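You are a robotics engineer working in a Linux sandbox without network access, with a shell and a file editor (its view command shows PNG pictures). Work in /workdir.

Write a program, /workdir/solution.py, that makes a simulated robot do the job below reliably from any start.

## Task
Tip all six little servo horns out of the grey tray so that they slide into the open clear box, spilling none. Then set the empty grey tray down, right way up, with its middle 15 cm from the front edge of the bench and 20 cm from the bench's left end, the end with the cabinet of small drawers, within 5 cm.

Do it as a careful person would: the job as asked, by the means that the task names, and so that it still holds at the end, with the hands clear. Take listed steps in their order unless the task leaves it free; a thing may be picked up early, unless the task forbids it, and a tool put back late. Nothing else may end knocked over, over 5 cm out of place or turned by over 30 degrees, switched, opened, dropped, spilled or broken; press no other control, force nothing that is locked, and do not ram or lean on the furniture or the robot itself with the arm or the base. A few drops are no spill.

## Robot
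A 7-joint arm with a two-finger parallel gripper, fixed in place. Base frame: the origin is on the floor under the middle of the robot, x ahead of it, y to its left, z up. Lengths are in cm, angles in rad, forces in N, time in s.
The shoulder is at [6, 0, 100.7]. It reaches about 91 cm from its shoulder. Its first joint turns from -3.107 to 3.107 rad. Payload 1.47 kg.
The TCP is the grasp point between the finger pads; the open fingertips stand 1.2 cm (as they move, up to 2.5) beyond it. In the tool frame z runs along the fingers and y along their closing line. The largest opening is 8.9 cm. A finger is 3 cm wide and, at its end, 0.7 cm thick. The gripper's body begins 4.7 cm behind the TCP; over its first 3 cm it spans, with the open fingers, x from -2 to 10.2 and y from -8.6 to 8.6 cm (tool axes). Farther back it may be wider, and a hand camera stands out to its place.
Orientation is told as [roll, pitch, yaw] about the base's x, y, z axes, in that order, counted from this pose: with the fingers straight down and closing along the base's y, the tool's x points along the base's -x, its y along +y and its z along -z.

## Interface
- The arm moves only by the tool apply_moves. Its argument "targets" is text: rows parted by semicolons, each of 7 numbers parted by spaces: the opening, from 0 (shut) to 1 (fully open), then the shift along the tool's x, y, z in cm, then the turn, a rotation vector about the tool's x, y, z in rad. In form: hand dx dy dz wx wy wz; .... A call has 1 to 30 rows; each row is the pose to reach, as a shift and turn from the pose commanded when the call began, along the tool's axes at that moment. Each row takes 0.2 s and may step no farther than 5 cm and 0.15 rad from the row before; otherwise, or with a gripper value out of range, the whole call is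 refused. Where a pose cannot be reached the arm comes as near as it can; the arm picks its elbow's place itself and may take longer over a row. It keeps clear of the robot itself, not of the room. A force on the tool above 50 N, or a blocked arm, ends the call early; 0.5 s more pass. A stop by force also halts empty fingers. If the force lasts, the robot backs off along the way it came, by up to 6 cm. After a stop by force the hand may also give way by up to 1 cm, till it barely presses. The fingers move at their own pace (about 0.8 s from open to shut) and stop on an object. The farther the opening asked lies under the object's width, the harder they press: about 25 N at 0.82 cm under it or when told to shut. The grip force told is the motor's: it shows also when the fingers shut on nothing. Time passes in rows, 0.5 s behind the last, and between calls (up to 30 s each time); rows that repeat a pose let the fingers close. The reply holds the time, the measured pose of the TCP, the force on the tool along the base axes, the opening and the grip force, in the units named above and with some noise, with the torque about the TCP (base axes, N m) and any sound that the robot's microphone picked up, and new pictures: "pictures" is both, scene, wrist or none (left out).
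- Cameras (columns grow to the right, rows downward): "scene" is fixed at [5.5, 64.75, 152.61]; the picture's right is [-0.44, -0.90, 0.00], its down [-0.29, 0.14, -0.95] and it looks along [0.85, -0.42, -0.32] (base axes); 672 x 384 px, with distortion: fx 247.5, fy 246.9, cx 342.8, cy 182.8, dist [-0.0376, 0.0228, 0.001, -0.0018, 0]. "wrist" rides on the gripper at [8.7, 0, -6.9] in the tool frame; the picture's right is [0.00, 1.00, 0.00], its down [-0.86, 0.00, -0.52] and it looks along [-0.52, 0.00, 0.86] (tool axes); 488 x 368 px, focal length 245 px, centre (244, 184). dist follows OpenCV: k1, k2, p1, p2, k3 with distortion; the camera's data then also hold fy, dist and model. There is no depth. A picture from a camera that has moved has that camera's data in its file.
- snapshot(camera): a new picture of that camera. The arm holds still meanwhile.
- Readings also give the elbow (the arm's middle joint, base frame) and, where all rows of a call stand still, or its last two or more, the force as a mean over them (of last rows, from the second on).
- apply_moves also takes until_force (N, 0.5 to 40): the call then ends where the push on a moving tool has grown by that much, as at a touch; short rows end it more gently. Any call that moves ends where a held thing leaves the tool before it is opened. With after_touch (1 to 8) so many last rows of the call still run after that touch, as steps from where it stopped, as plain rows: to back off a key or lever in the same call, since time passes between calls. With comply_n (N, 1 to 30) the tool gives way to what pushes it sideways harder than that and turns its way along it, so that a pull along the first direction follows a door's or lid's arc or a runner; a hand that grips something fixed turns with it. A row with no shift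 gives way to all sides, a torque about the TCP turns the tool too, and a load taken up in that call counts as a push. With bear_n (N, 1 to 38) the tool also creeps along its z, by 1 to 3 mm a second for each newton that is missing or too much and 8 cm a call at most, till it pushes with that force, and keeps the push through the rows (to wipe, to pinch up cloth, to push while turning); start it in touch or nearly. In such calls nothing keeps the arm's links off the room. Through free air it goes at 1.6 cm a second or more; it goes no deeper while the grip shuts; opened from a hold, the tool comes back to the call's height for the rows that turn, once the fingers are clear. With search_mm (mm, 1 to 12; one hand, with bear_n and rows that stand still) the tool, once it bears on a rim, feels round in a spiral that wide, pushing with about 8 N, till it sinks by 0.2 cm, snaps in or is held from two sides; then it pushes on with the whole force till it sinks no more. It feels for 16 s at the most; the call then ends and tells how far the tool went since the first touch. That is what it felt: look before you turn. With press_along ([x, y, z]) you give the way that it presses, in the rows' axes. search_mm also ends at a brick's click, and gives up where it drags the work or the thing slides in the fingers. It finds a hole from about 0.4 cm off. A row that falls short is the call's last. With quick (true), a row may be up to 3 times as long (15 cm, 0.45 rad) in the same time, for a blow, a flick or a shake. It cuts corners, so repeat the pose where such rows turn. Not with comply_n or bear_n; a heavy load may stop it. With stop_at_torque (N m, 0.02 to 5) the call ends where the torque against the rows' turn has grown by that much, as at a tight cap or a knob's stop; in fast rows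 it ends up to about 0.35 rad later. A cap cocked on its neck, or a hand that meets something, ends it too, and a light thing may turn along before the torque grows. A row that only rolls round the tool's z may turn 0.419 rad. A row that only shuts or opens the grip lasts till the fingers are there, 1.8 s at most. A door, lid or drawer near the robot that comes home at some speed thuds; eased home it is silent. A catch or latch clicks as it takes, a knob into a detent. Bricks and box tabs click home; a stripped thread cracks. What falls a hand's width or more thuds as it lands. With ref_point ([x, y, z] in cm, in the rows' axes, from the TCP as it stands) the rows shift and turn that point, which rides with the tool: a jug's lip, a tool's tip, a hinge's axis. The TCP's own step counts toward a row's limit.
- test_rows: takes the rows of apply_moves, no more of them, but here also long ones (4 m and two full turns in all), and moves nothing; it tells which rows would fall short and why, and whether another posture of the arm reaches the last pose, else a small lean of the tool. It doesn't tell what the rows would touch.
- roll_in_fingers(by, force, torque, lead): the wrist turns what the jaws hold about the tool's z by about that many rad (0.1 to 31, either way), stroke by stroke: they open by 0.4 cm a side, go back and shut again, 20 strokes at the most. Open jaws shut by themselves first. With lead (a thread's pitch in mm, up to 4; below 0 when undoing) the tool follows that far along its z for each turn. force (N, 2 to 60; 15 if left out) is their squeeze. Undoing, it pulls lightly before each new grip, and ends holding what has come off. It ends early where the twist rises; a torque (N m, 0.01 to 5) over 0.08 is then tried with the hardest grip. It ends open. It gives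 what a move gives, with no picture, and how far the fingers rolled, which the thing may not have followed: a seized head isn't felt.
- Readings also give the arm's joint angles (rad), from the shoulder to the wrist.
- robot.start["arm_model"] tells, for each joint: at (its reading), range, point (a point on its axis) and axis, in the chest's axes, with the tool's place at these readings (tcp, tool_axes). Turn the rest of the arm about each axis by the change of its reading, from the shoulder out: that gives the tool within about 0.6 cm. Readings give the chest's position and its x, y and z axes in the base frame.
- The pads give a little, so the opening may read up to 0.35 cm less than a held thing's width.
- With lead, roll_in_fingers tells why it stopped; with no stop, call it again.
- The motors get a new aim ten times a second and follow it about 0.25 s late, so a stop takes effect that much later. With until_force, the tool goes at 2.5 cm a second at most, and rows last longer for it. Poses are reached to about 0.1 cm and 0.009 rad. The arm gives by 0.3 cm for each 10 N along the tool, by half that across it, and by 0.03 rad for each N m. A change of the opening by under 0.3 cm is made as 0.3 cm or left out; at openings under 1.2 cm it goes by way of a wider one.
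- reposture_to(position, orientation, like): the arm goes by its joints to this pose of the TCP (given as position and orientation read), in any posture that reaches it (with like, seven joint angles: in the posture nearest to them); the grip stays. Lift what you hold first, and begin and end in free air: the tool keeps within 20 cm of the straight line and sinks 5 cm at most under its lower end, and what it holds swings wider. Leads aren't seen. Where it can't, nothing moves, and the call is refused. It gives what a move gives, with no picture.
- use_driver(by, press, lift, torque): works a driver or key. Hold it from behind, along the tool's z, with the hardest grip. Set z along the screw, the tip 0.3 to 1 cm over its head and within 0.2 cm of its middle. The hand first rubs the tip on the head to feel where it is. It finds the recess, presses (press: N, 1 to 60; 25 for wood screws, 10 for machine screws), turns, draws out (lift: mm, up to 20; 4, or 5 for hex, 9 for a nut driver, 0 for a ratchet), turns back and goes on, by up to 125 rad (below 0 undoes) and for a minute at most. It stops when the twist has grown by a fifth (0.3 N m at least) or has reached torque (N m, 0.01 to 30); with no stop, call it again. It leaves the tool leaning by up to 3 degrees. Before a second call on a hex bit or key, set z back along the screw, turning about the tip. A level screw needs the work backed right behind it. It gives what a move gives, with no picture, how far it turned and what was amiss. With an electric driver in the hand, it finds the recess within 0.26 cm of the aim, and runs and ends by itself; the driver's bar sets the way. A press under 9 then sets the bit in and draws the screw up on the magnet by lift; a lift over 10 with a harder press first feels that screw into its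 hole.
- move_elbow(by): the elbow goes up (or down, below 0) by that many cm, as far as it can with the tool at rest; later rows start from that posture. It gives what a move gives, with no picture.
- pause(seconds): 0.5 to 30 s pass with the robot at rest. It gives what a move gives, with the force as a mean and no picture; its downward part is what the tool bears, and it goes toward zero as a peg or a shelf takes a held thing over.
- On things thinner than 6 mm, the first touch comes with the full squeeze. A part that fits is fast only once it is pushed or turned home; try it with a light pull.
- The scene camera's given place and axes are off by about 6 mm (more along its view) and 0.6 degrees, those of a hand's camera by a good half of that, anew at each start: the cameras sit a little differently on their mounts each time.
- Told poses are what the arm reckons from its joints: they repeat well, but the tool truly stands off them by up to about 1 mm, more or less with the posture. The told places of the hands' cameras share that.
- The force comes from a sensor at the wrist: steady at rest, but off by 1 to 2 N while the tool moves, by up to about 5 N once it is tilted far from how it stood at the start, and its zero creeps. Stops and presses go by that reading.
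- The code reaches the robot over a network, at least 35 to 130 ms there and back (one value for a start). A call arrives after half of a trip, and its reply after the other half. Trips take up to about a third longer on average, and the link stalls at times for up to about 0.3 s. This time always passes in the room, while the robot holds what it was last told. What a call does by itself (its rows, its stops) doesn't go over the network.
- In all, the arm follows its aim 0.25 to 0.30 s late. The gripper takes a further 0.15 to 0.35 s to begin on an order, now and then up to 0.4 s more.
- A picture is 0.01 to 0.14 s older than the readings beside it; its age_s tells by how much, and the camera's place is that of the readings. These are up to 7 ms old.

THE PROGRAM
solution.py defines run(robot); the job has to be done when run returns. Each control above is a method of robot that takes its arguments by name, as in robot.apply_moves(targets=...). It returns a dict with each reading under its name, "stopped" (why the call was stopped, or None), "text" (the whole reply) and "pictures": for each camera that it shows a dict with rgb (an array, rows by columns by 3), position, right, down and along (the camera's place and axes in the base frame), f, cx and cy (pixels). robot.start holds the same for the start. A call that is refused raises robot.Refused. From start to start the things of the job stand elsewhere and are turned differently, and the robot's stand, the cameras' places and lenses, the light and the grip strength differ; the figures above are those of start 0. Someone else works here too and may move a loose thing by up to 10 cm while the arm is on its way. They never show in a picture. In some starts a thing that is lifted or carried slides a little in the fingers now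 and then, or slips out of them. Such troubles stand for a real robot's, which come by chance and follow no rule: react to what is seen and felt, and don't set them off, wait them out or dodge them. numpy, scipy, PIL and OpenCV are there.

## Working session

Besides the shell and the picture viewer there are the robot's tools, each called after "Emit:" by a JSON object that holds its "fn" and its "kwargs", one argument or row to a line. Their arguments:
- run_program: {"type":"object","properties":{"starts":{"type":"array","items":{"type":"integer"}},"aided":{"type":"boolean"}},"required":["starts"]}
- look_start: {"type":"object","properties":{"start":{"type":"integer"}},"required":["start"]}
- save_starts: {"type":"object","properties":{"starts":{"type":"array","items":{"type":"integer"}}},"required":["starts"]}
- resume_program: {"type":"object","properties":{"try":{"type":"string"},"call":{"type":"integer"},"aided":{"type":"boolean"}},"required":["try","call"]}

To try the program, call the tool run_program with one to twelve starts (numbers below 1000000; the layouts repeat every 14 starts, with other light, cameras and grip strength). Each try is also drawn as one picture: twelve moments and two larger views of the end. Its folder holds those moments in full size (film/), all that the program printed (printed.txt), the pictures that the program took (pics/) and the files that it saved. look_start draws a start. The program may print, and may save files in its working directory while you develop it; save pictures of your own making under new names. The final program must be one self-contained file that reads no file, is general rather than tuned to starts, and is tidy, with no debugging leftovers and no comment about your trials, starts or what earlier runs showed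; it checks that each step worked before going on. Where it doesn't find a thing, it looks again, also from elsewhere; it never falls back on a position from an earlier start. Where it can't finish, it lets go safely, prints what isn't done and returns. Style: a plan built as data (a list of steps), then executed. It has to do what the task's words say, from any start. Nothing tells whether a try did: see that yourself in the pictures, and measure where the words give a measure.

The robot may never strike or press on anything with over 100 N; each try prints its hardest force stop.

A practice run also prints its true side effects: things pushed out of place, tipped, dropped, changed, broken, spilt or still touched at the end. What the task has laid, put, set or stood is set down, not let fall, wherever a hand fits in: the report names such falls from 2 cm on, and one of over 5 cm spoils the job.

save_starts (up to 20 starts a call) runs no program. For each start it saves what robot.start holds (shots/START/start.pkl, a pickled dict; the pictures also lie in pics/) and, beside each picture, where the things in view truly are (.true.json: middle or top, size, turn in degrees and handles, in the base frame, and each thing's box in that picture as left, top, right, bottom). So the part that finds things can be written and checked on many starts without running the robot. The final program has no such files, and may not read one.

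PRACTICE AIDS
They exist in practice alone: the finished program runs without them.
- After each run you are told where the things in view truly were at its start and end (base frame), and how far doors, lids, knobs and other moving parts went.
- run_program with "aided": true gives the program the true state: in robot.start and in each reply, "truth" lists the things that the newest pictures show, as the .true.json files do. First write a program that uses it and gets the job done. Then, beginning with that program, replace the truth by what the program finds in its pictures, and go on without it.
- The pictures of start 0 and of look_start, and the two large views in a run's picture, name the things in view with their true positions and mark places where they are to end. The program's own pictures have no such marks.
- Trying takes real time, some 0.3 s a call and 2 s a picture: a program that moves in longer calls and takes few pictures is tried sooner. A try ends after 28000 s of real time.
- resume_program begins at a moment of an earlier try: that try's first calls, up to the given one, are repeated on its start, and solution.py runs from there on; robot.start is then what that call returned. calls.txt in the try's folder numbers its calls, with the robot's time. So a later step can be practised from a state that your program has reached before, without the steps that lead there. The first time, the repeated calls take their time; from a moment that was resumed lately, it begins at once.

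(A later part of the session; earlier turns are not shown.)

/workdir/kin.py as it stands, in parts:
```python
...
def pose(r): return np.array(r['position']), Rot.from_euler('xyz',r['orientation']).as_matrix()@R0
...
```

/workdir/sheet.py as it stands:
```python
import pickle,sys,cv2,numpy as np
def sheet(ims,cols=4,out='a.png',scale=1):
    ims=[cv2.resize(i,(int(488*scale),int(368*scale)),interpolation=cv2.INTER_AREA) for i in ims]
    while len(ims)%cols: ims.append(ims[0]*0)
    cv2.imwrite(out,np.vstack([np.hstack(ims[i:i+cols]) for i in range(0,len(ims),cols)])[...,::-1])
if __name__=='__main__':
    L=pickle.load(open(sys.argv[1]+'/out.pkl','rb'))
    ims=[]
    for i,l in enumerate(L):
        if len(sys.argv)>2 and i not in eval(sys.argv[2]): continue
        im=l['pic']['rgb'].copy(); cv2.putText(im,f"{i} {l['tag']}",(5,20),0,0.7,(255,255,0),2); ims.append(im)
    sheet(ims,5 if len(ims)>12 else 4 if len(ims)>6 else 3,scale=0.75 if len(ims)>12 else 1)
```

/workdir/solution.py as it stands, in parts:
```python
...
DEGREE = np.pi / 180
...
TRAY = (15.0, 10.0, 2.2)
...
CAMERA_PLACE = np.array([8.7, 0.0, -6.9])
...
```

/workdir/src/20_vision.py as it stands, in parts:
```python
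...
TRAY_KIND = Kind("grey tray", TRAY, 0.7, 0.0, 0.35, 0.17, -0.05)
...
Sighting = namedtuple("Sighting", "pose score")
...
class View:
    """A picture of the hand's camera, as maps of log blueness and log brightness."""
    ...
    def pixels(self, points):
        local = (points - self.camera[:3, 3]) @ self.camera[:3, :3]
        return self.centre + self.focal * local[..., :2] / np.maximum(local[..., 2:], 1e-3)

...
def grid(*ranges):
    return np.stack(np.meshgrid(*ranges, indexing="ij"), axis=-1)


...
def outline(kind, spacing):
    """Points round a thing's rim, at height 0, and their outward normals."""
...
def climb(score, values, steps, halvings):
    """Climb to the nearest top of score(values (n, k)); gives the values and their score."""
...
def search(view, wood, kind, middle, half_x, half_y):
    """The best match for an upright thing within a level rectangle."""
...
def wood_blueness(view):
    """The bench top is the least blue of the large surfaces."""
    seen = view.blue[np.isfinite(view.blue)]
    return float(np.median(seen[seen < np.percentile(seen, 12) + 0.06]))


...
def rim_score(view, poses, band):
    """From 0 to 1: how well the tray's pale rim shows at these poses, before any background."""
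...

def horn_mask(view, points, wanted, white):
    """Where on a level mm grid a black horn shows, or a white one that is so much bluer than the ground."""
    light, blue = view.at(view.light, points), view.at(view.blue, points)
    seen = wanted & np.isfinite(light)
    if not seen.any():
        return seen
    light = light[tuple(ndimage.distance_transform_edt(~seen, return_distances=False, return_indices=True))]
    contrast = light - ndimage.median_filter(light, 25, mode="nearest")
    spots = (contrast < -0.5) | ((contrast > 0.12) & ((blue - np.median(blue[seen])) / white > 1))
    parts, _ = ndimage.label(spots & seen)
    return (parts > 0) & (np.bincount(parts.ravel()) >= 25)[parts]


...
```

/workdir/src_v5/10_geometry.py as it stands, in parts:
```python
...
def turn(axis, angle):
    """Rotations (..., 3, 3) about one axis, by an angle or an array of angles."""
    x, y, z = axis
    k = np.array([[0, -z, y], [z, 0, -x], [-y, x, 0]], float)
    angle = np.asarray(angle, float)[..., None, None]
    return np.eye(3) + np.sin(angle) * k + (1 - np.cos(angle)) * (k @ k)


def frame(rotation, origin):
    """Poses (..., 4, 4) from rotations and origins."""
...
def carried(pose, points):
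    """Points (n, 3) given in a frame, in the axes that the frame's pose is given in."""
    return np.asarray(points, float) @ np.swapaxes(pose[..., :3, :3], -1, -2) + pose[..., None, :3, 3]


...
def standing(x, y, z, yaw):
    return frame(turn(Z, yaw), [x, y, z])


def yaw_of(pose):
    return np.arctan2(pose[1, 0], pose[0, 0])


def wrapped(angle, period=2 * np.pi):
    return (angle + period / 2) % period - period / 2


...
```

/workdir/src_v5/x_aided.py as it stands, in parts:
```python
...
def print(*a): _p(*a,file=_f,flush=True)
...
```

Emit:
{"fn": "run_program", "kwargs": {
  "starts": [1000,1001,1002,1003,1004,1005,1006,1007,1008,1009,1010,1011],
  "aided": false
}}

```text
start 1000: the program ran to its end; ended at 139 s after 86 calls; force stops 0; side effects: none; picture: runs/019_start1000/film.png
truly, at the start (base frame, cm): horn tray middle [56.5, -0.8, 81.1], turned -115.0 degrees; spares box middle [56.2, -22.8, 83.0], turned 120.0 degrees; cross servo horn middle [52.6, -4.0, 80.6], turned -45.0 degrees; cross servo horn middle [56.5, -5.9, 80.6], turned 30.0 degrees; workbench front strip top [57.5, -55.0, 80.0], turned -90.0 degrees
truly, at the end (base frame, cm): horn tray middle [61.4, 13.5, 81.1], turned -90.0 degrees; spares box middle [56.2, -22.8, 83.0], turned 120.0 degrees; workbench front strip top [57.5, -55.0, 80.0], turned -90.0 degrees; battery pack middle [75.8, 0.8, 80.7], turned -104.0 degrees; battery pack middle [79.4, 8.9, 80.7], turned -81.0 degrees; parts scale middle [84.0, 22.5, 80.9], turned -90.0 degrees; battery charger middle [92.0, 1.0, 82.5], turned -90.0 degrees; servo holder middle [78.5, -19.0, 80.8], turned -90.0 degrees
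truly, parts that move: parts scale tare button slides from 0 (shut) to 2 (open) mm: -0 at the start, -0 to -0 on the way, -0 at the end; pulse knob turns from 0 (shut) to 270 (open) degrees: 67.5 at the start, 67.5 to 67.5 on the way, 67.5 at the end; sweep button slides from 0 (shut) to 2 (open) mm: -0 at the start, -0 to -0 on the way, -0 at the end; centre button slides from 0 (shut) to 2 (open) mm: -0 at the start, -0 to -0 on the way, -0 at the end; tester power switch turns from 0 (shut) to 24 (open) degrees: -0 at the start, -0 to -0 on the way, -0 at the end; store button slides from 0 (shut) to 2 (open) mm: -0 at the start, -0 to -0 on the way, -0 at the end; charge button slides from 0 (shut) to 2 (open) mm: -0 at the start, -0 to -0 on the way, -0 at the end
Could not tip the horns into the box: the full tray has slid in the fingers.
Done: the tray stands empty in its place; horns show in the box and none beside it.

start 1001: the program ran to its end; ended at 99 s after 60 calls; force stops 0; side effects: none; picture: runs/019_start1001/film.png
truly, at the start (base frame, cm): horn tray middle [62.5, -1.9, 81.1], turned -61.0 degrees; spares box middle [53.9, -22.5, 83.0], turned -124.0 degrees; cross servo horn middle [62.8, -7.0, 80.6], turned 9.0 degrees; double servo horn middle [64.4, -0.8, 80.6], turned 59.0 degrees; cross servo horn middle [66.7, -4.8, 80.6], turned 84.0 degrees
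truly, at the end (base frame, cm): horn tray middle [61.2, 14.8, 81.1], turned -114.0 degrees; spares box middle [53.9, -22.5, 83.0], turned -124.0 degrees; double servo horn middle [52.6, -22.9, 80.6], turned 86.0 degrees; cross servo horn middle [53.9, -23.0, 80.6], turned 88.0 degrees; single servo horn middle [51.7, -22.0, 80.5], turned 113.0 degrees; double servo horn middle [53.3, -22.0, 80.8], turned -134.0 degrees; cross servo horn middle [54.0, -19.9, 80.6], turned 15.0 degrees; battery pack middle [75.8, 0.8, 80.7], turned -104.0 degrees; battery pack middle [79.4, 8.9, 80.7], turned -81.0 degrees; battery pack middle [78.5, -5.0, 82.9], turned -80.0 degrees; parts scale middle [84.0, 22.5, 80.9], turned -90.0 degrees; battery charger middle [92.0, 1.0, 82.5], turned -90.0 degrees
truly, parts that move: parts scale tare button slides from 0 (shut) to 2 (open) mm: -0 at the start, -0 to -0 on the way, -0 at the end; centre button slides from 0 (shut) to 2 (open) mm: -0 at the start, -0 to -0 on the way, -0 at the end; tester power switch turns from 0 (shut) to 24 (open) degrees: -0 at the start, -0 to -0 on the way, -0 at the end; sweep button slides from 0 (shut) to 2 (open) mm: -0 at the start, -0 to -0 on the way, -0 at the end; pulse knob turns from 0 (shut) to 270 (open) degrees: 67.5 at the start, 67.5 to 67.5 on the way, 67.5 at the end
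Done: the tray stands empty in its place; horns show in the box and none beside it.

start 1002: the program ran to its end; ended at 129 s after 85 calls; force stops 0; side effects: none; picture: runs/019_start1002/film.png
truly, at the start (base frame, cm): horn tray middle [71.4, -1.3, 81.1], turned -5.0 degrees; spares box middle [58.6, -21.9, 83.0], turned -90.0 degrees; cross servo horn middle [75.8, -3.9, 80.6], turned 65.0 degrees; workbench front strip top [67.5, -55.0, 80.0], turned -90.0 degrees
truly, at the end (base frame, cm): horn tray middle [70.3, 14.6, 81.1], turned -76.0 degrees; spares box middle [58.6, -21.9, 83.0], turned -90.0 degrees; workbench front strip top [67.5, -55.0, 80.0], turned -90.0 degrees; battery pack middle [85.8, 0.8, 80.7], turned -104.0 degrees; battery pack middle [89.4, 9.0, 80.7], turned -81.0 degrees; parts scale middle [94.0, 22.5, 80.9], turned -90.0 degrees; battery charger middle [102.0, 1.0, 82.5], turned -90.0 degrees
truly, parts that move: parts scale tare button slides from 0 (shut) to 2 (open) mm: -0 at the start, -0 to -0 on the way, -0 at the end; tester power switch turns from 0 (shut) to 24 (open) degrees: -0 at the start, -0 to -0 on the way, -0 at the end; charge button slides from 0 (shut) to 2 (open) mm: -0 at the start, -0 to -0 on the way, -0 at the end; store button slides from 0 (shut) to 2 (open) mm: -0 at the start, -0 to -0 on the way, -0 at the end; pulse knob turns from 0 (shut) to 270 (open) degrees: 67.5 at the start, 67.5 to 67.5 on the way, 67.5 at the end; sweep button slides from 0 (shut) to 2 (open) mm: -0 at the start, -0 to -0 on the way, -0 at the end
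Could not set the tray down in its place: the tray has slid in the fingers.
Could not put the tray aside: stopped in row 15: the held thing left the tool; the commanded pose is now the measured one.
Done: the tray stands empty in its place; horns show in the box and none beside it.

start 1003: the program ran to its end; ended at 92 s after 60 calls; force stops 0; side effects: none; picture: runs/019_start1003/film.png
truly, at the start (base frame, cm): horn tray middle [65.4, 10.3, 81.1], turned 6.0 degrees; spares box middle [63.9, -12.3, 83.0], turned -81.0 degrees; double servo horn middle [65.2, 12.5, 80.6], turned 126.0 degrees; cross servo horn middle [69.7, 13.0, 80.6], turned 151.0 degrees; workbench front strip top [62.5, -50.0, 80.0], turned -90.0 degrees; lid middle [62.0, -40.0, 80.8], turned -90.0 degrees
truly, at the end (base frame, cm): horn tray middle [65.6, 19.0, 81.1], turned -71.0 degrees; spares box middle [63.9, -12.3, 83.0], turned -81.0 degrees; workbench front strip top [62.5, -50.0, 80.0], turned -90.0 degrees; battery pack middle [84.4, 14.0, 80.7], turned -81.0 degrees; parts scale middle [89.0, 27.5, 80.9], turned -90.0 degrees; battery charger middle [97.0, 6.0, 82.5], turned -90.0 degrees; servo holder middle [83.5, -14.0, 80.8], turned -90.0 degrees
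truly, parts that move: parts scale tare button slides from 0 (shut) to 2 (open) mm: -0 at the start, -0 to -0 on the way, -0 at the end; pulse knob turns from 0 (shut) to 270 (open) degrees: 67.5 at the start, 67.5 to 67.5 on the way, 67.5 at the end; centre button slides from 0 (shut) to 2 (open) mm: -0 at the start, -0 to -0 on the way, -0 at the end; sweep button slides from 0 (shut) to 2 (open) mm: -0 at the start, -0 to -0 on the way, -0 at the end; tester power switch turns from 0 (shut) to 24 (open) degrees: -0 at the start, -0 to -0 on the way, -0 at the end; charge button slides from 0 (shut) to 2 (open) mm: -0 at the start, -0 to -0 on the way, -0 at the end; store button slides from 0 (shut) to 2 (open) mm: -0 at the start, -0 to -0 on the way, -0 at the end
Done: the tray stands empty in its place; horns show in the box and none beside it.

start 1004: the program ran to its end; ended at 213 s after 139 calls; force stops 0; side effects: none; picture: runs/019_start1004/film.png
truly, at the start (base frame, cm): horn tray middle [66.6, 4.0, 81.1], turned -108.0 degrees; spares box middle [67.0, -14.7, 83.0], turned 85.0 degrees; workbench front strip top [62.5, -50.0, 80.0], turned -90.0 degrees
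truly, at the end (base frame, cm): horn tray middle [65.7, 19.0, 81.1], turned -114.0 degrees; spares box middle [67.0, -14.7, 83.0], turned 85.0 degrees; workbench front strip top [62.5, -50.0, 80.0], turned -90.0 degrees; battery pack middle [80.8, 5.8, 80.7], turned -104.0 degrees; battery pack middle [84.4, 13.9, 80.7], turned -81.0 degrees; battery pack middle [83.5, 0.0, 82.9], turned -80.0 degrees; parts scale middle [89.0, 27.5, 80.9], turned -90.0 degrees; battery charger middle [97.0, 6.0, 82.5], turned -90.0 degrees; servo holder middle [83.5, -14.0, 80.8], turned -90.0 degrees
truly, parts that move: parts scale tare button slides from 0 (shut) to 2 (open) mm: -0 at the start, -0 to -0 on the way, -0 at the end; sweep button slides from 0 (shut) to 2 (open) mm: -0 at the start, -0 to -0 on the way, -0 at the end; store button slides from 0 (shut) to 2 (open) mm: -0 at the start, -0 to -0 on the way, -0 at the end; tester power switch turns from 0 (shut) to 24 (open) degrees: -0 at the start, -0 to -0 on the way, -0 at the end; pulse knob turns from 0 (shut) to 270 (open) degrees: 67.5 at the start, 67.5 to 67.5 on the way, 67.5 at the end
Could not pick up the tray: the tray has slid in the fingers.
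Could not pick up the tray: the tray has slid in the fingers.
Could not set the tray down in its place: the arm fell short of its aim.
Could not take the hand away: the arm fell short of its aim.
Done: the tray stands empty in its place; horns show in the box and none beside it.

start 1005: the program ran to its end; ended at 88 s after 59 calls; force stops 0; side effects: none; picture: runs/019_start1005/film.png
truly, at the start (base frame, cm): horn tray middle [67.6, -10.6, 81.1], turned -171.0 degrees; spares box middle [60.6, -34.4, 83.0], turned -9.0 degrees; workbench front strip top [62.5, -60.0, 80.0], turned -90.0 degrees
truly, at the end (base frame, cm): horn tray middle [64.9, 9.9, 81.1], turned 98.0 degrees; spares box middle [60.6, -34.4, 83.0], turned -9.0 degrees; workbench front strip top [62.5, -60.0, 80.0], turned -90.0 degrees; battery pack middle [80.8, -4.2, 80.7], turned -104.0 degrees; battery pack middle [84.4, 3.9, 80.7], turned -81.0 degrees; battery pack middle [83.5, -10.0, 82.9], turned -80.0 degrees; parts scale middle [89.0, 17.5, 80.9], turned -90.0 degrees; battery charger middle [97.0, -4.0, 82.5], turned -90.0 degrees
truly, parts that move: parts scale tare button slides from 0 (shut) to 2 (open) mm: -0 at the start, -0 to -0 on the way, -0 at the end; sweep button slides from 0 (shut) to 2 (open) mm: -0 at the start, -0 to -0 on the way, -0 at the end; centre button slides from 0 (shut) to 2 (open) mm: -0 at the start, -0 to -0 on the way, -0 at the end; tester power switch turns from 0 (shut) to 24 (open) degrees: -0 at the start, -0 to -0 on the way, -0 at the end; pulse knob turns from 0 (shut) to 270 (open) degrees: 67.5 at the start, 67.5 to 67.5 on the way, 67.5 at the end; store button slides from 0 (shut) to 2 (open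) mm: -0 at the start, -0 to -0 on the way, -0 at the end; charge button slides from 0 (shut) to 2 (open) mm: -0 at the start, -0 to -0 on the way, -0 at the end
Done: the tray stands empty in its place; horns show in the box and none beside it.

start 1006: the program ran to its end; ended at 98 s after 60 calls; force stops 0; side effects: none; picture: runs/019_start1006/film.png
truly, at the start (base frame, cm): horn tray middle [54.5, 16.2, 81.1], turned -99.0 degrees; spares box middle [61.8, -3.5, 83.0], turned 97.0 degrees; single servo horn middle [53.1, 20.5, 80.6], turned -79.0 degrees; double servo horn middle [52.3, 16.5, 80.6], turned -54.0 degrees; cross servo horn middle [51.6, 12.0, 80.6], turned -29.0 degrees; double servo horn middle [56.7, 15.9, 80.6], turned 21.0 degrees; cross servo horn middle [56.0, 11.3, 80.6], turned 46.0 degrees; workbench front strip top [62.5, -50.0, 80.0], turned -90.0 degrees
truly, at the end (base frame, cm): horn tray middle [65.2, 19.7, 81.1], turned -106.0 degrees; spares box middle [61.8, -3.5, 83.0], turned 97.0 degrees; double servo horn middle [60.7, -2.7, 80.6], turned 130.0 degrees; cross servo horn middle [60.3, -6.5, 80.6], turned 64.0 degrees; single servo horn middle [62.6, -7.7, 80.5], turned 24.0 degrees; double servo horn middle [59.9, -2.5, 80.7], turned 177.0 degrees; cross servo horn middle [60.3, -3.9, 80.6], turned -37.0 degrees; workbench front strip top [62.5, -50.0, 80.0], turned -90.0 degrees; battery pack middle [80.8, 5.8, 80.7], turned -104.0 degrees; battery pack middle [84.4, 13.9, 80.7], turned -81.0 degrees; battery pack middle [83.5, 0.0, 82.9], turned -80.0 degrees; parts scale middle [89.0, 27.5, 80.9], turned -90.0 degrees; battery charger middle [97.0, 6.0, 82.5], turned -90.0 degrees
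truly, parts that move: parts scale tare button slides from 0 (shut) to 2 (open) mm: -0 at the start, -0 to -0 on the way, -0 at the end
Done: the tray stands empty in its place; horns show in the box and none beside it.

start 1007: the program ran to its end; ended at 522 s after 301 calls; force stops 0; side effects: tray horns was dropped, not set down; picture: runs/019_start1007/film.png
truly, at the start (base frame, cm): horn tray middle [66.8, 1.2, 81.1], turned -50.0 degrees; spares box middle [67.3, -23.6, 83.0], turned 14.0 degrees; workbench front strip top [62.5, -55.0, 80.0], turned -90.0 degrees
truly, at the end (base frame, cm): horn tray middle [67.0, -11.0, 84.2], turned -47.0 degrees; spares box middle [67.3, -23.7, 83.0], turned 14.0 degrees; cross servo horn middle [65.4, -4.8, 81.4], turned -138.0 degrees; double servo horn middle [66.7, -4.4, 81.4], turned 124.0 degrees; workbench front strip top [62.5, -55.0, 80.0], turned -90.0 degrees; battery pack middle [83.5, -5.0, 82.9], turned -80.0 degrees; battery pack middle [80.8, 0.8, 80.7], turned -104.0 degrees; battery pack middle [84.4, 8.9, 80.7], turned -81.0 degrees; servo holder middle [83.5, -19.0, 80.8], turned -90.0 degrees; store button middle [93.4, 0.7, 82.8], slid to -0.0 (shut 0.0, open 0.2); parts scale tare button middle [80.4, 17.0, 81.9], slid to -0.0 (shut 0.0, open 0.2); charge button middle [93.4, 3.9, 82.8], slid to -0.0 (shut 0.0, open 0.2); brass standoff middle [79.7, -26.7, 80.2], turned -50.0 degrees; battery charger middle [97.0, 1.0, 82.5], turned -90.0 degrees; centre button middle [96.6, -19.5, 83.0], slid to -0.0 (shut 0.0, open 0.2); tester power switch middle [98.4, -16.1, 83.0], turned to -0.0 degrees (shut 0.0, open 24.0)
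truly, parts that move: parts scale tare button slides from 0 (shut) to 2 (open) mm: -0 at the start, -0 to -0 on the way, -0 at the end; tester power switch turns from 0 (shut) to 24 (open) degrees: -0 at the start, -0 to -0 on the way, -0 at the end; charge button slides from 0 (shut) to 2 (open) mm: -0 at the start, -0 to -0 on the way, -0 at the end; store button slides from 0 (shut) to 2 (open) mm: -0 at the start, -0 to -0 on the way, -0 at the end; pulse knob turns from 0 (shut) to 270 (open) degrees: 67.5 at the start, 67.5 to 67.5 on the way, 67.5 at the end; centre button slides from 0 (shut) to 2 (open) mm: -0 at the start, -0 to -0 on the way, -0 at the end; sweep button slides from 0 (shut) to 2 (open) mm: -0 at the start, -0 to -0 on the way, -0 at the end
Could not tip the horns into the box: stopped in row 9: the held thing left the tool; the commanded pose is now the measured one.
Could not pick up the tray: the tray is no longer where it was.
Could not pick up the tray: the tray is no longer where it was.
Could not pick up the tray: the tray is no longer where it was.
Could not pick up the tray: the tray is no longer where it was.
Could not pick up the tray: the tray is no longer where it was.
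Could not pick up the tray: the tray is no longer where it was.
Could not pick up the tray: the tray is no longer where it was.
Could not pick up the tray: the tray is no longer where it was.
Could not pick up the tray: the tray is no longer where it was.
Could not pick up the tray: the tray is no longer where it was.
Could not pick up the tray: the tray is no longer where it was.
Could not pick up the tray: the tray is no longer where it was.
Could not pick up the tray: the tray is no longer where it was.
Could not pick up the tray: the tray is no longer where it was.
Could not pick up the tray: the tray is no longer where it was.
Could not pick up the tray: the tray is no longer where it was.
Could not pick up the tray: the tray is no longer where it was.
Could not pick up the tray: the tray is no longer where it was.
Could not pick up the tray: the tray is no longer where it was.
Not done: the tray has not been emptied; no horns are seen in the box; a horn lies spilt beside the box; the tray has not been set down in its place.

start 1008: the program ran to its end; ended at 95 s after 59 calls; force stops 0; side effects: none; picture: runs/019_start1008/film.png
truly, at the start (base frame, cm): horn tray middle [58.9, -7.1, 81.1], turned -93.0 degrees; spares box middle [59.1, -26.9, 83.0], turned -152.0 degrees; double servo horn middle [56.7, -7.0, 80.6], turned -48.0 degrees; cross servo horn middle [56.4, -11.6, 80.6], turned -23.0 degrees; cross servo horn middle [60.8, -11.8, 80.6], turned 52.0 degrees; workbench front strip top [57.5, -55.0, 80.0], turned -90.0 degrees
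truly, at the end (base frame, cm): horn tray middle [60.8, 14.6, 81.1], turned -72.0 degrees; spares box middle [59.1, -26.9, 83.0], turned -152.0 degrees; cross servo horn middle [60.5, -29.4, 81.2], turned -143.0 degrees; cross servo horn middle [61.8, -27.9, 80.6], turned -15.0 degrees; workbench front strip top [57.5, -55.0, 80.0], turned -90.0 degrees; battery pack middle [75.8, 0.8, 80.7], turned -104.0 degrees; battery pack middle [79.4, 8.9, 80.7], turned -81.0 degrees; battery pack middle [78.5, -5.0, 82.9], turned -80.0 degrees; parts scale middle [84.0, 22.5, 80.9], turned -90.0 degrees; battery charger middle [92.0, 1.0, 82.5], turned -90.0 degrees
truly, parts that move: parts scale tare button slides from 0 (shut) to 2 (open) mm: -0 at the start, -0 to -0 on the way, -0 at the end; pulse knob turns from 0 (shut) to 270 (open) degrees: 67.5 at the start, 67.5 to 67.5 on the way, 67.5 at the end; centre button slides from 0 (shut) to 2 (open) mm: -0 at the start, -0 to -0 on the way, -0 at the end; sweep button slides from 0 (shut) to 2 (open) mm: -0 at the start, -0 to -0 on the way, -0 at the end; tester power switch turns from 0 (shut) to 24 (open) degrees: -0 at the start, -0 to -0 on the way, -0 at the end; charge button slides from 0 (shut) to 2 (open) mm: -0 at the start, -0 to -0 on the way, -0 at the end; store button slides from 0 (shut) to 2 (open) mm: -0 at the start, -0 to -0 on the way, -0 at the end
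Done: the tray stands empty in its place; horns show in the box and none beside it.

start 1009: the program ran to its end; ended at 90 s after 60 calls; force stops 0; side effects: none; picture: runs/019_start1009/film.png
truly, at the start (base frame, cm): horn tray middle [65.0, -2.0, 81.1], turned 0.0 degrees; spares box middle [57.3, -14.6, 83.0], turned -173.0 degrees; double servo horn middle [65.0, -4.2, 80.6], turned 45.0 degrees; cross servo horn middle [69.6, -4.2, 80.6], turned 70.0 degrees; double servo horn middle [65.0, 0.2, 80.6], turned 120.0 degrees; cross servo horn middle [69.6, 0.2, 80.6], turned 145.0 degrees
truly, at the end (base frame, cm): horn tray middle [65.3, 9.9, 81.1], turned -57.0 degrees; spares box middle [57.3, -14.6, 83.0], turned -173.0 degrees; single servo horn middle [53.8, -15.0, 80.7], turned -22.0 degrees; double servo horn middle [57.4, -17.3, 80.6], turned 172.0 degrees; cross servo horn middle [57.1, -16.4, 80.6], turned 66.0 degrees; single servo horn middle [59.1, -15.3, 80.6], turned 101.0 degrees; double servo horn middle [59.9, -15.8, 80.6], turned -96.0 degrees; cross servo horn middle [53.2, -16.0, 80.6], turned 20.0 degrees; parts scale tare button middle [80.4, 12.0, 81.9], slid to -0.0 (shut 0.0, open 0.2); battery pack middle [80.8, -4.2, 80.7], turned -104.0 degrees; battery pack middle [84.4, 3.9, 80.7], turned -81.0 degrees; battery pack middle [83.5, -10.0, 82.9], turned -80.0 degrees; parts scale middle [89.0, 17.5, 80.9], turned -90.0 degrees
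truly, parts that move: parts scale tare button slides from 0 (shut) to 2 (open) mm: -0 at the start, -0 to -0 on the way, -0 at the end; store button slides from 0 (shut) to 2 (open) mm: -0 at the start, -0 to -0 on the way, -0 at the end; charge button slides from 0 (shut) to 2 (open) mm: -0 at the start, -0 to -0 on the way, -0 at the end
Done: the tray stands empty in its place; horns show in the box and none beside it.

start 1010: the program ran to its end; ended at 89 s after 60 calls; force stops 0; side effects: none; picture: runs/019_start1010/film.png
truly, at the start (base frame, cm): horn tray middle [67.1, 2.2, 81.1], turned 2.0 degrees; spares box middle [70.6, -15.3, 83.0], turned 119.0 degrees; cross servo horn middle [71.8, 0.1, 80.6], turned 72.0 degrees; double servo horn middle [67.0, 4.4, 80.6], turned 122.0 degrees; cross servo horn middle [71.6, 4.5, 80.6], turned 147.0 degrees; workbench front strip top [67.5, -55.0, 80.0], turned -90.0 degrees
truly, at the end (base frame, cm): horn tray middle [70.3, 14.9, 81.1], turned -56.0 degrees; spares box middle [70.6, -15.3, 83.0], turned 119.0 degrees; workbench front strip top [67.5, -55.0, 80.0], turned -90.0 degrees; battery pack middle [85.8, 0.8, 80.7], turned -104.0 degrees; battery pack middle [89.4, 8.9, 80.7], turned -81.0 degrees; battery pack middle [88.5, -5.0, 82.9], turned -80.0 degrees; parts scale middle [94.0, 22.5, 80.9], turned -90.0 degrees; battery charger middle [102.0, 1.0, 82.5], turned -90.0 degrees
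truly, parts that move: parts scale tare button slides from 0 (shut) to 2 (open) mm: -0 at the start, -0 to -0 on the way, -0 at the end; pulse knob turns from 0 (shut) to 270 (open) degrees: 67.5 at the start, 67.5 to 67.5 on the way, 67.5 at the end; store button slides from 0 (shut) to 2 (open) mm: -0 at the start, -0 to -0 on the way, -0 at the end; charge button slides from 0 (shut) to 2 (open) mm: -0 at the start, -0 to -0 on the way, -0 at the end; centre button slides from 0 (shut) to 2 (open) mm: -0 at the start, -0 to -0 on the way, -0 at the end; tester power switch turns from 0 (shut) to 24 (open) degrees: -0 at the start, -0 to -0 on the way, -0 at the end; sweep button slides from 0 (shut) to 2 (open) mm: -0 at the start, -0 to -0 on the way, -0 at the end
Done: the tray stands empty in its place; horns show in the box and none beside it.

start 1011: the program ran to its end; ended at 94 s after 59 calls; force stops 0; side effects: none; picture: runs/019_start1011/film.png
truly, at the start (base frame, cm): horn tray middle [56.9, -2.0, 81.1], turned -54.0 degrees; spares box middle [62.0, -19.9, 83.0], turned -161.0 degrees; double servo horn middle [55.1, -3.3, 80.6], turned -9.0 degrees; cross servo horn middle [57.8, -7.0, 80.6], turned 16.0 degrees; double servo horn middle [58.7, -0.7, 80.6], turned 66.0 degrees; cross servo horn middle [61.4, -4.4, 80.6], turned 91.0 degrees; workbench front strip top [57.5, -55.0, 80.0], turned -90.0 degrees
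truly, at the end (base frame, cm): horn tray middle [60.4, 14.4, 81.1], turned -65.0 degrees; spares box middle [62.0, -19.9, 83.0], turned -161.0 degrees; workbench front strip top [57.5, -55.0, 80.0], turned -90.0 degrees; parts scale tare button middle [75.4, 17.0, 81.9], slid to -0.0 (shut 0.0, open 0.2); battery pack middle [75.8, 0.8, 80.7], turned -104.0 degrees; battery pack middle [79.4, 8.9, 80.7], turned -81.0 degrees; battery pack middle [78.5, -5.0, 82.9], turned -80.0 degrees; parts scale middle [84.0, 22.5, 80.9], turned -90.0 degrees; battery charger middle [92.0, 1.0, 82.5], turned -90.0 degrees
truly, parts that move: parts scale tare button slides from 0 (shut) to 2 (open) mm: -0 at the start, -0 to -0 on the way, -0 at the end; pulse knob turns from 0 (shut) to 270 (open) degrees: 67.5 at the start, 67.5 to 67.5 on the way, 67.5 at the end; store button slides from 0 (shut) to 2 (open) mm: -0 at the start, -0 to -0 on the way, -0 at the end; tester power switch turns from 0 (shut) to 24 (open) degrees: -0 at the start, -0 to -0 on the way, -0 at the end; charge button slides from 0 (shut) to 2 (open) mm: -0 at the start, -0 to -0 on the way, -0 at the end
Done: the tray stands empty in its place; horns show in the box and none beside it.
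```

View /workdir/runs/019_start1007/film.png

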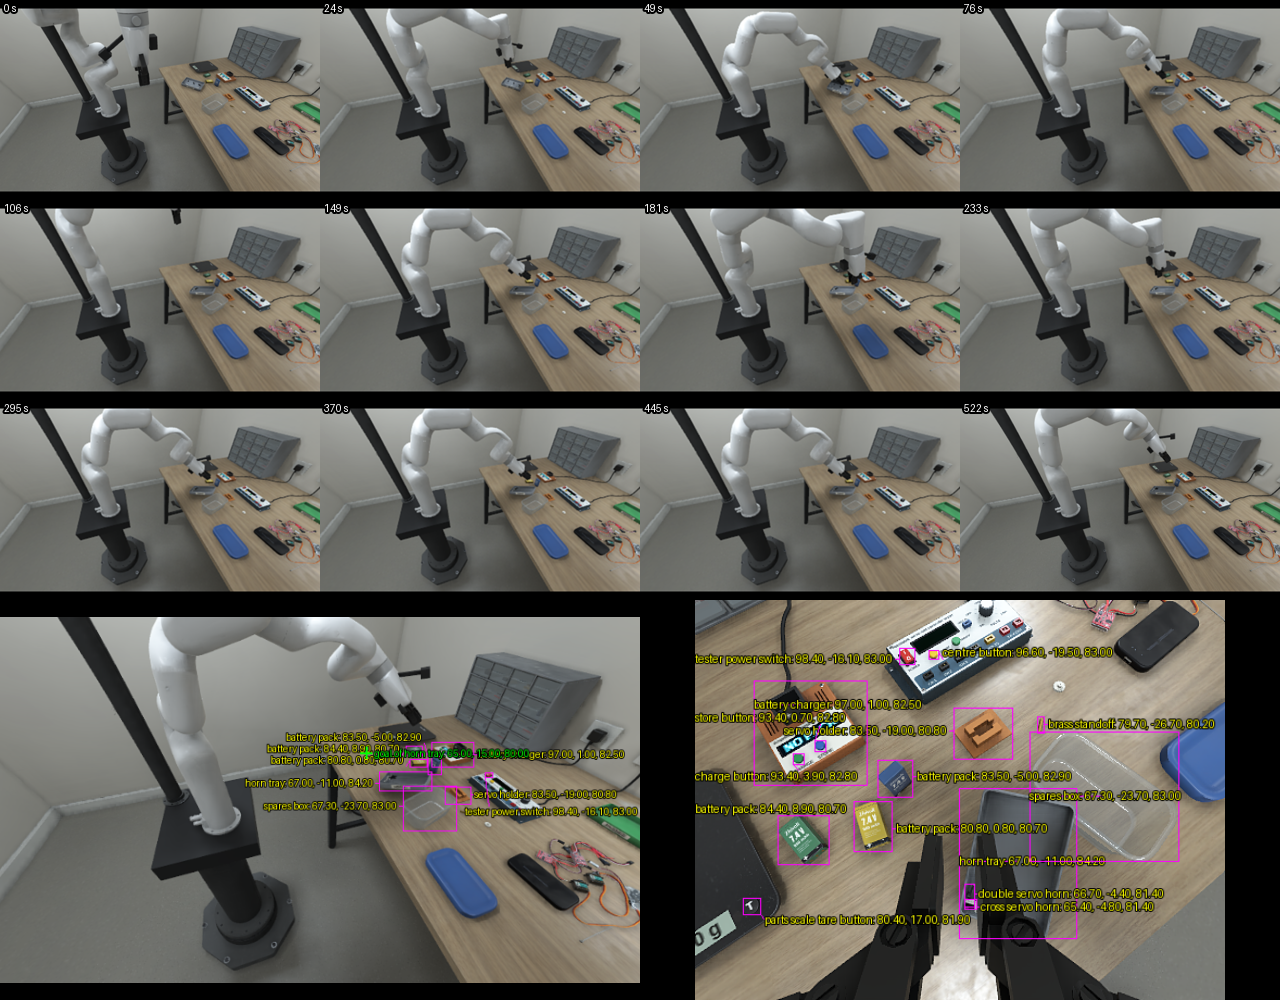

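```bash
cd /workdir && ls runs/019_start1007 runs/019_start1007/pics | head -40; ls runs/019_start1003/pics | tail; cat runs/019_start1003/pics/$(ls runs/019_start1003/pics | grep json | tail -1); sed -n 28,42p runs/019_start1007/calls.txt
```

```text
runs/019_start1007:
calls.txt
film
film.png
pics
printed.txt
solution.py

runs/019_start1007/pics:
000_scene.json
000_scene.png
000_wrist.json
000_wrist.png
003_wrist.json
003_wrist.png
006_wrist.json
006_wrist.png
008_wrist.json
008_wrist.png
011_wrist.json
011_wrist.png
013_wrist.json
013_wrist.png
016_wrist.json
016_wrist.png
018_wrist.json
018_wrist.png
020_wrist.json
020_wrist.png
023_wrist.json
023_wrist.png
026_wrist.json
026_wrist.png
028_wrist.json
028_wrist.png
036_wrist.json
036_wrist.png
039_wrist.json
039_wrist.png
045_wrist.json
059_wrist.json
059_wrist.png
066_wrist.json
066_wrist.png
068_wrist.json
068_wrist.png
071_wrist.json
071_wrist.png
073_wrist.json
073_wrist.png
{"position": [65.82, 18.94, 108.06], "right": [-0.0006, -1.0, 0.0011], "down": [-0.9666, 0.001, 0.2565], "along": [-0.2565, -0.0009, -0.9666], "f": 245.1, "cx": 244.0, "cy": 184.0, "age_s": 0.034}28 43.7 s apply_moves
29 45.2 s apply_moves
30 45.3 s snapshot
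31 48.7 s apply_moves
32 48.9 s snapshot
33 51.3 s apply_moves
34 53.0 s apply_moves
35 54.8 s apply_moves
36 57.1 s reposture_to
37 57.2 s snapshot
38 58.8 s reposture_to
39 58.9 s snapshot
40 60.7 s reposture_to
41 60.9 s snapshot
42 63.3 s reposture_to
```

```bash
cd /workdir && cat > final_sheet.py <<'P'
import sys,glob,json,cv2,numpy as np
from sheet import sheet
ims=[]
for r in sorted(glob.glob(sys.argv[1])):
    ps=sorted(glob.glob(r+'/pics/*_wrist.png')); im=cv2.imread(ps[-2])[...,::-1]
    im=cv2.resize(im[12:212,111:377],(488,368),interpolation=cv2.INTER_CUBIC).copy()
    cv2.putText(im,r.split('start')[-1],(5,25),0,0.9,(255,255,0),2); ims.append(im)
sheet(ims,4,out='a.png')
P
python3 final_sheet.py 'runs/019_*'; python3 - <<'P'
import cv2,sys; sys.path.insert(0,'/workdir')
from sheet import sheet
import glob
ps=sorted(glob.glob('/workdir/runs/019_start1007/pics/*_wrist.png')); print([p[-13:-10] for p in ps])
sheet([cv2.imread(p)[...,::-1] for p in ps[10:16]],3,out='/workdir/b.png',scale=1.2)
P
```

```text
['000', '003', '006', '008', '011', '013', '016', '018', '020', '023', '026', '028', '036', '039', '045', '047', '050', '052', '055', '058', '063', '065', '067', '070', '072', '075', '080', '082', '084', '087', '089', '092', '096', '099', '101', '103', '105', '108', '112', '114', '117', '119', '121', '124', '128', '130', '133', '135', '137', '140', '144', '146', '148', '151', '153', '156', '160', '162', '164', '166', '169', '171', '176', '178', '180', '182', '185', '187', '192', '194', '196', '198', '200', '203', '207', '209', '211', '213', '216', '218', '222', '225', '227', '229', '231', '234', '238', '240', '242', '244', '246', '249', '253', '255', '257', '259', '261', '264', '268', '270', '272', '274', '276', '279', '283', '285', '287', '289', '291', '294',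 '298', '300', '302', '304', '306', '309', '313', '315', '317', '319', '321', '323', '328', '330', '332', '334', '336', '338']
```

View /workdir/a.png

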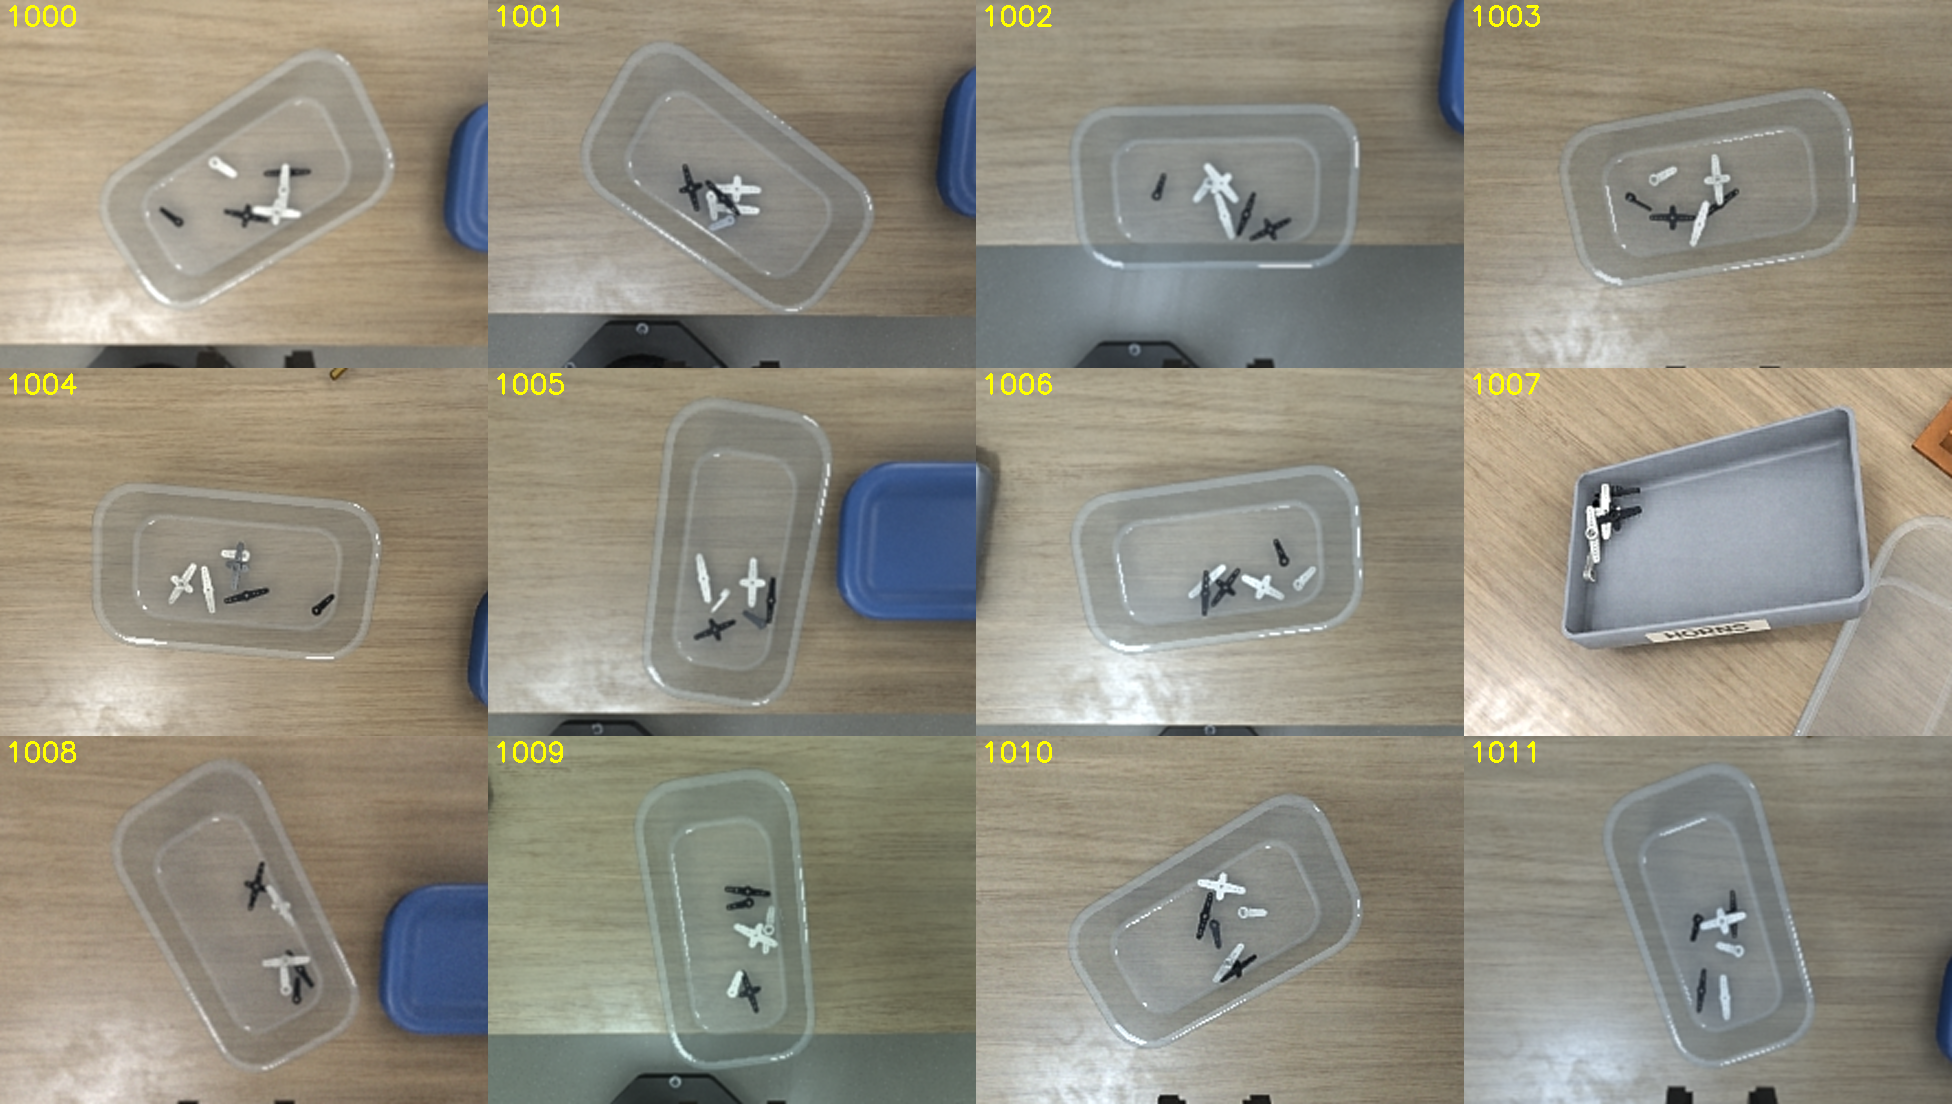

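View /workdir/b.png

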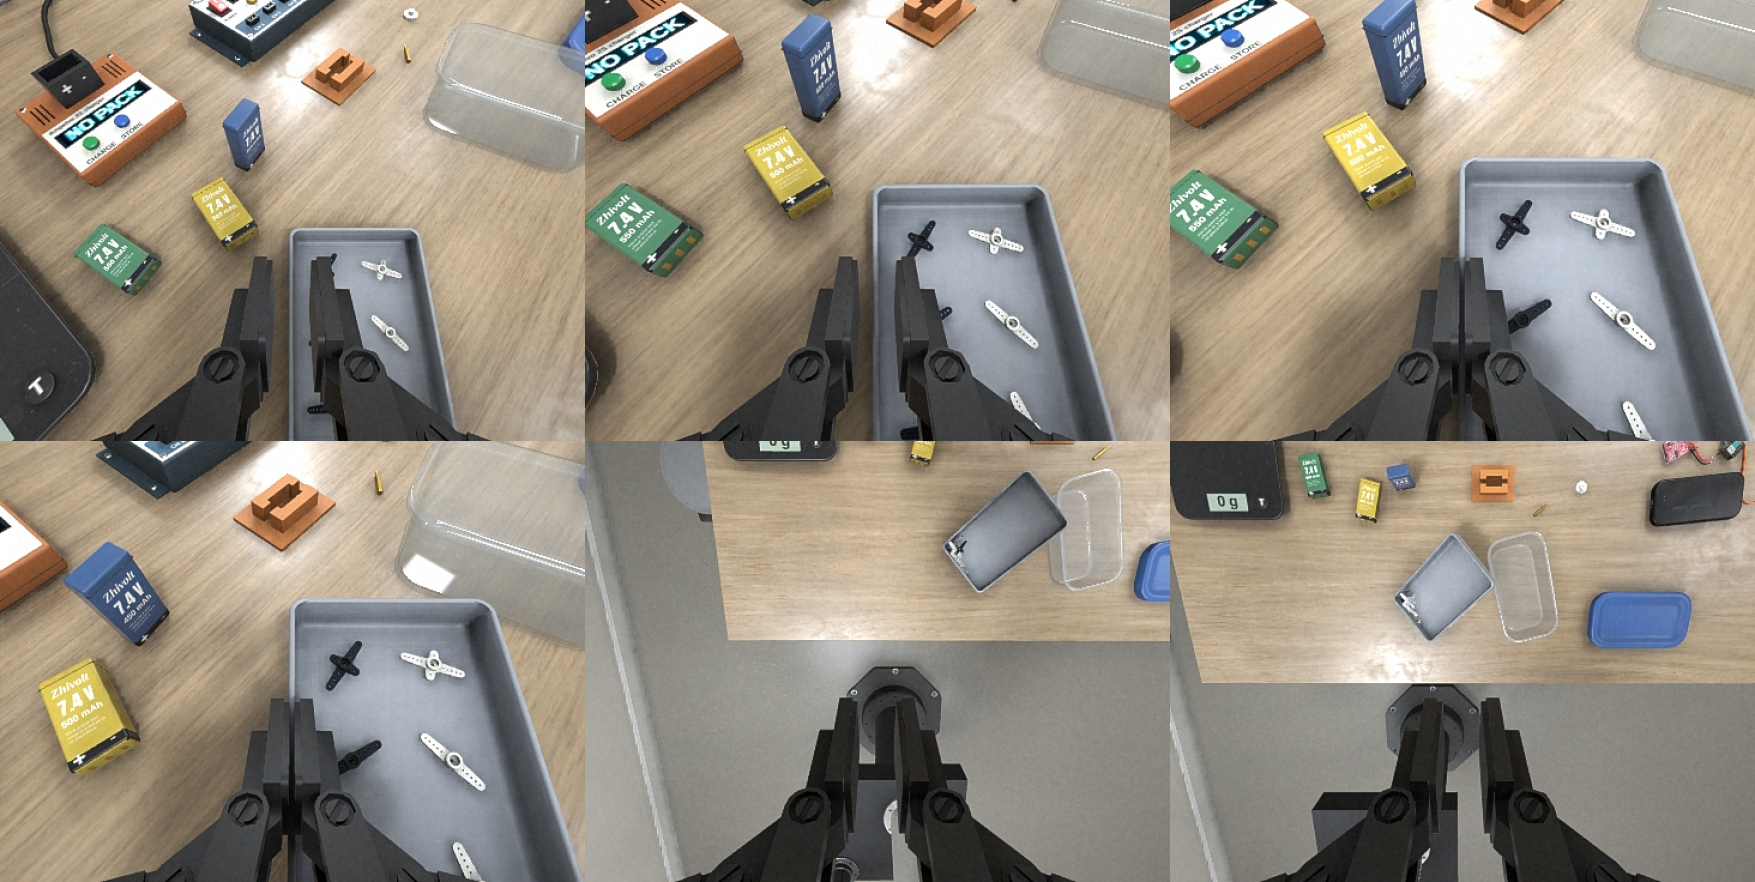

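```bash
cd /workdir && python3 - <<'P'
p='src/10_geometry.py'; s=open(p).read()
s=s.replace('''def wrapped(angle''','''def levelled(pose, height):
    return standing(*pose[:2, 3], height, yaw_of(pose))


def is_level(pose, within=5 * DEGREE):
    return pose[2, 2] > np.cos(within)


def wrapped(angle''')
open(p,'w').write(s)

p='src/20_vision.py'; s=open(p).read()
s=s.replace('''def horn_mask(''','''def find_leaning(view, bench, pose, wide):
    """Fit a tray that rests on the bench with its lowest corner; if wide, pose tells only roughly where."""
    def poses(values):
        rotation = turn(Z, values[..., 2]) @ turn(Y, values[..., 3]) @ turn(X, values[..., 4])
        height = bench[2, 3] + np.abs(rotation[..., 2, :2]) @ TRAY[:2] / 2
        return frame(rotation, np.stack([values[..., 0], values[..., 1], height], axis=-1))

    guesses = np.r_[pose[:2, 3], Rotation.from_matrix(pose[:3, :3]).as_euler("ZYX")][None]
    if wide:
        slides, slopes = np.arange(-3, 3.1, 1), np.arange(-40, 41, 10) * DEGREE
        guesses = guesses + grid(slides, slides, [-0.2, -0.1, 0, 0.1, 0.2], slopes, slopes).reshape(-1, 5)
        guesses = guesses[np.argsort(-rim_score(view, poses(guesses), 0.6))[:12]]
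    fits = []
    for guess in guesses:
        for band in (0.4, 0.2, 0.12):
            steps = band * np.array([0.5, 0.5, 0.06, 0.15, 0.15])
            guess, score = climb(lambda v: rim_score(view, poses(v), band), guess, steps, 0)
        fits.append(Sighting(poses(guess), score))
    return max(fits, key=lambda fit: fit.score)


def horn_mask(''')
open(p,'w').write(s)
P
cat > t_lean.py <<'P'
import sys,glob,json,time,pickle,cv2,numpy as np
import solution as S
from solution import *
from sheet import sheet
np.set_printoptions(precision=2,suppress=True,linewidth=190)
CAM=frame(np.column_stack([[0,1,0],[-0.857,0,-0.515],[-0.515,0,0.857]]),CAMERA_PLACE)
def load(p):
    d=json.load(open(p[:-3]+'json')); d['rgb']=cv2.imread(p)[...,::-1].copy(); d['position']=np.array(d['position'])
    tool=frame(np.column_stack([d['right'],d['down'],d['along']]),d['position'])@np.linalg.inv(CAM)
    return d,View(d,tool)
ps=sorted(glob.glob('runs/019_start1007/pics/*_wrist.png')); wood=wood_blueness(load(ps[1])[1]); bench=standing(50,35,80,0); ims=[]
for p in ps[14:24]:
    d,v=load(p); s=search(v,wood,TRAY_KIND,np.array([67,-11,80.]),12,12); t=time.time(); f=find_leaning(v,bench,s.pose,True)
    print(p[-13:-10],'upright',s.pose[:2,3],round(s.score,2),'rim',[round(float(rim_score(v,s.pose[None],b)[0]),2) for b in (.3,.2,.12)],'lean',carried(f.pose,[[0,0,1.1]])[0],Rotation.from_matrix(f.pose[:3,:3]).as_euler('ZYX',degrees=True),round(f.score,2),round(time.time()-t,1))
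    im=d['rgb']
    for P,c in ((s.pose,(255,0,0)),(f.pose,(0,255,0))):
        for q in v.pixels(carried(P,outline(TRAY_KIND,0.5)[0]+2.2*Z)): cv2.circle(im,tuple(int(x) for x in np.clip(q,-999,999)),0,c,-1)
    ims.append(im)
sheet(ims[:8],4)
P
bash build.sh dbg; OMP_NUM_THREADS=1 python3 t_lean.py
```

```text
045 upright [ 66.95 -11.72] 0.65 rim [0.31, 0.25, 0.17] lean [ 66.76 -10.91  84.48] [133.44  19.72  11.41] 0.66 1.2
047 upright [ 67.05 -10.87] 0.77 rim [0.55, 0.48, 0.34] lean [ 66.94 -10.99  83.96] [132.8   17.59   7.91] 0.52 0.9
050 upright [67.13 -9.82] 0.62 rim [0.42, 0.34, 0.23] lean [ 66.96 -10.91  84.01] [132.78  18.28   7.56] 0.57 0.9
052 upright [ 68.14 -11.39] 0.54 rim [0.59, 0.55, 0.47] lean [ 66.91 -11.04  84.44] [133.17  19.63  11.09] 0.8 0.8
055 upright [ 69.24 -10.85] 0.63 rim [0.51, 0.46, 0.36] lean [ 66.99 -11.04  84.02] [133.33  18.28   7.62] 0.7 1.2
058 upright [ 67.91 -13.12] 0.54 rim [0.51, 0.45, 0.35] lean [ 66.87 -10.92  84.32] [132.39  17.59  12.41] 0.88 1.1
063 upright [ 66.9  -11.72] 0.65 rim [0.33, 0.25, 0.18] lean [ 66.7  -10.84  84.57] [133.48  21.75   9.72] 0.65 1.2
065 upright [ 67.02 -10.9 ] 0.77 rim [0.55, 0.48, 0.34] lean [ 66.92 -11.02  83.93] [132.66  17.28   7.97] 0.52 0.8
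067 upright [67.15 -9.77] 0.62 rim [0.42, 0.33, 0.23] lean [ 66.93 -10.91  84.07] [133.    18.28   8.28] 0.57 0.9
070 upright [ 68.18 -11.36] 0.55 rim [0.58, 0.55, 0.47] lean [ 66.9  -11.    84.52] [133.06  19.63  12.12] 0.8 0.9
```

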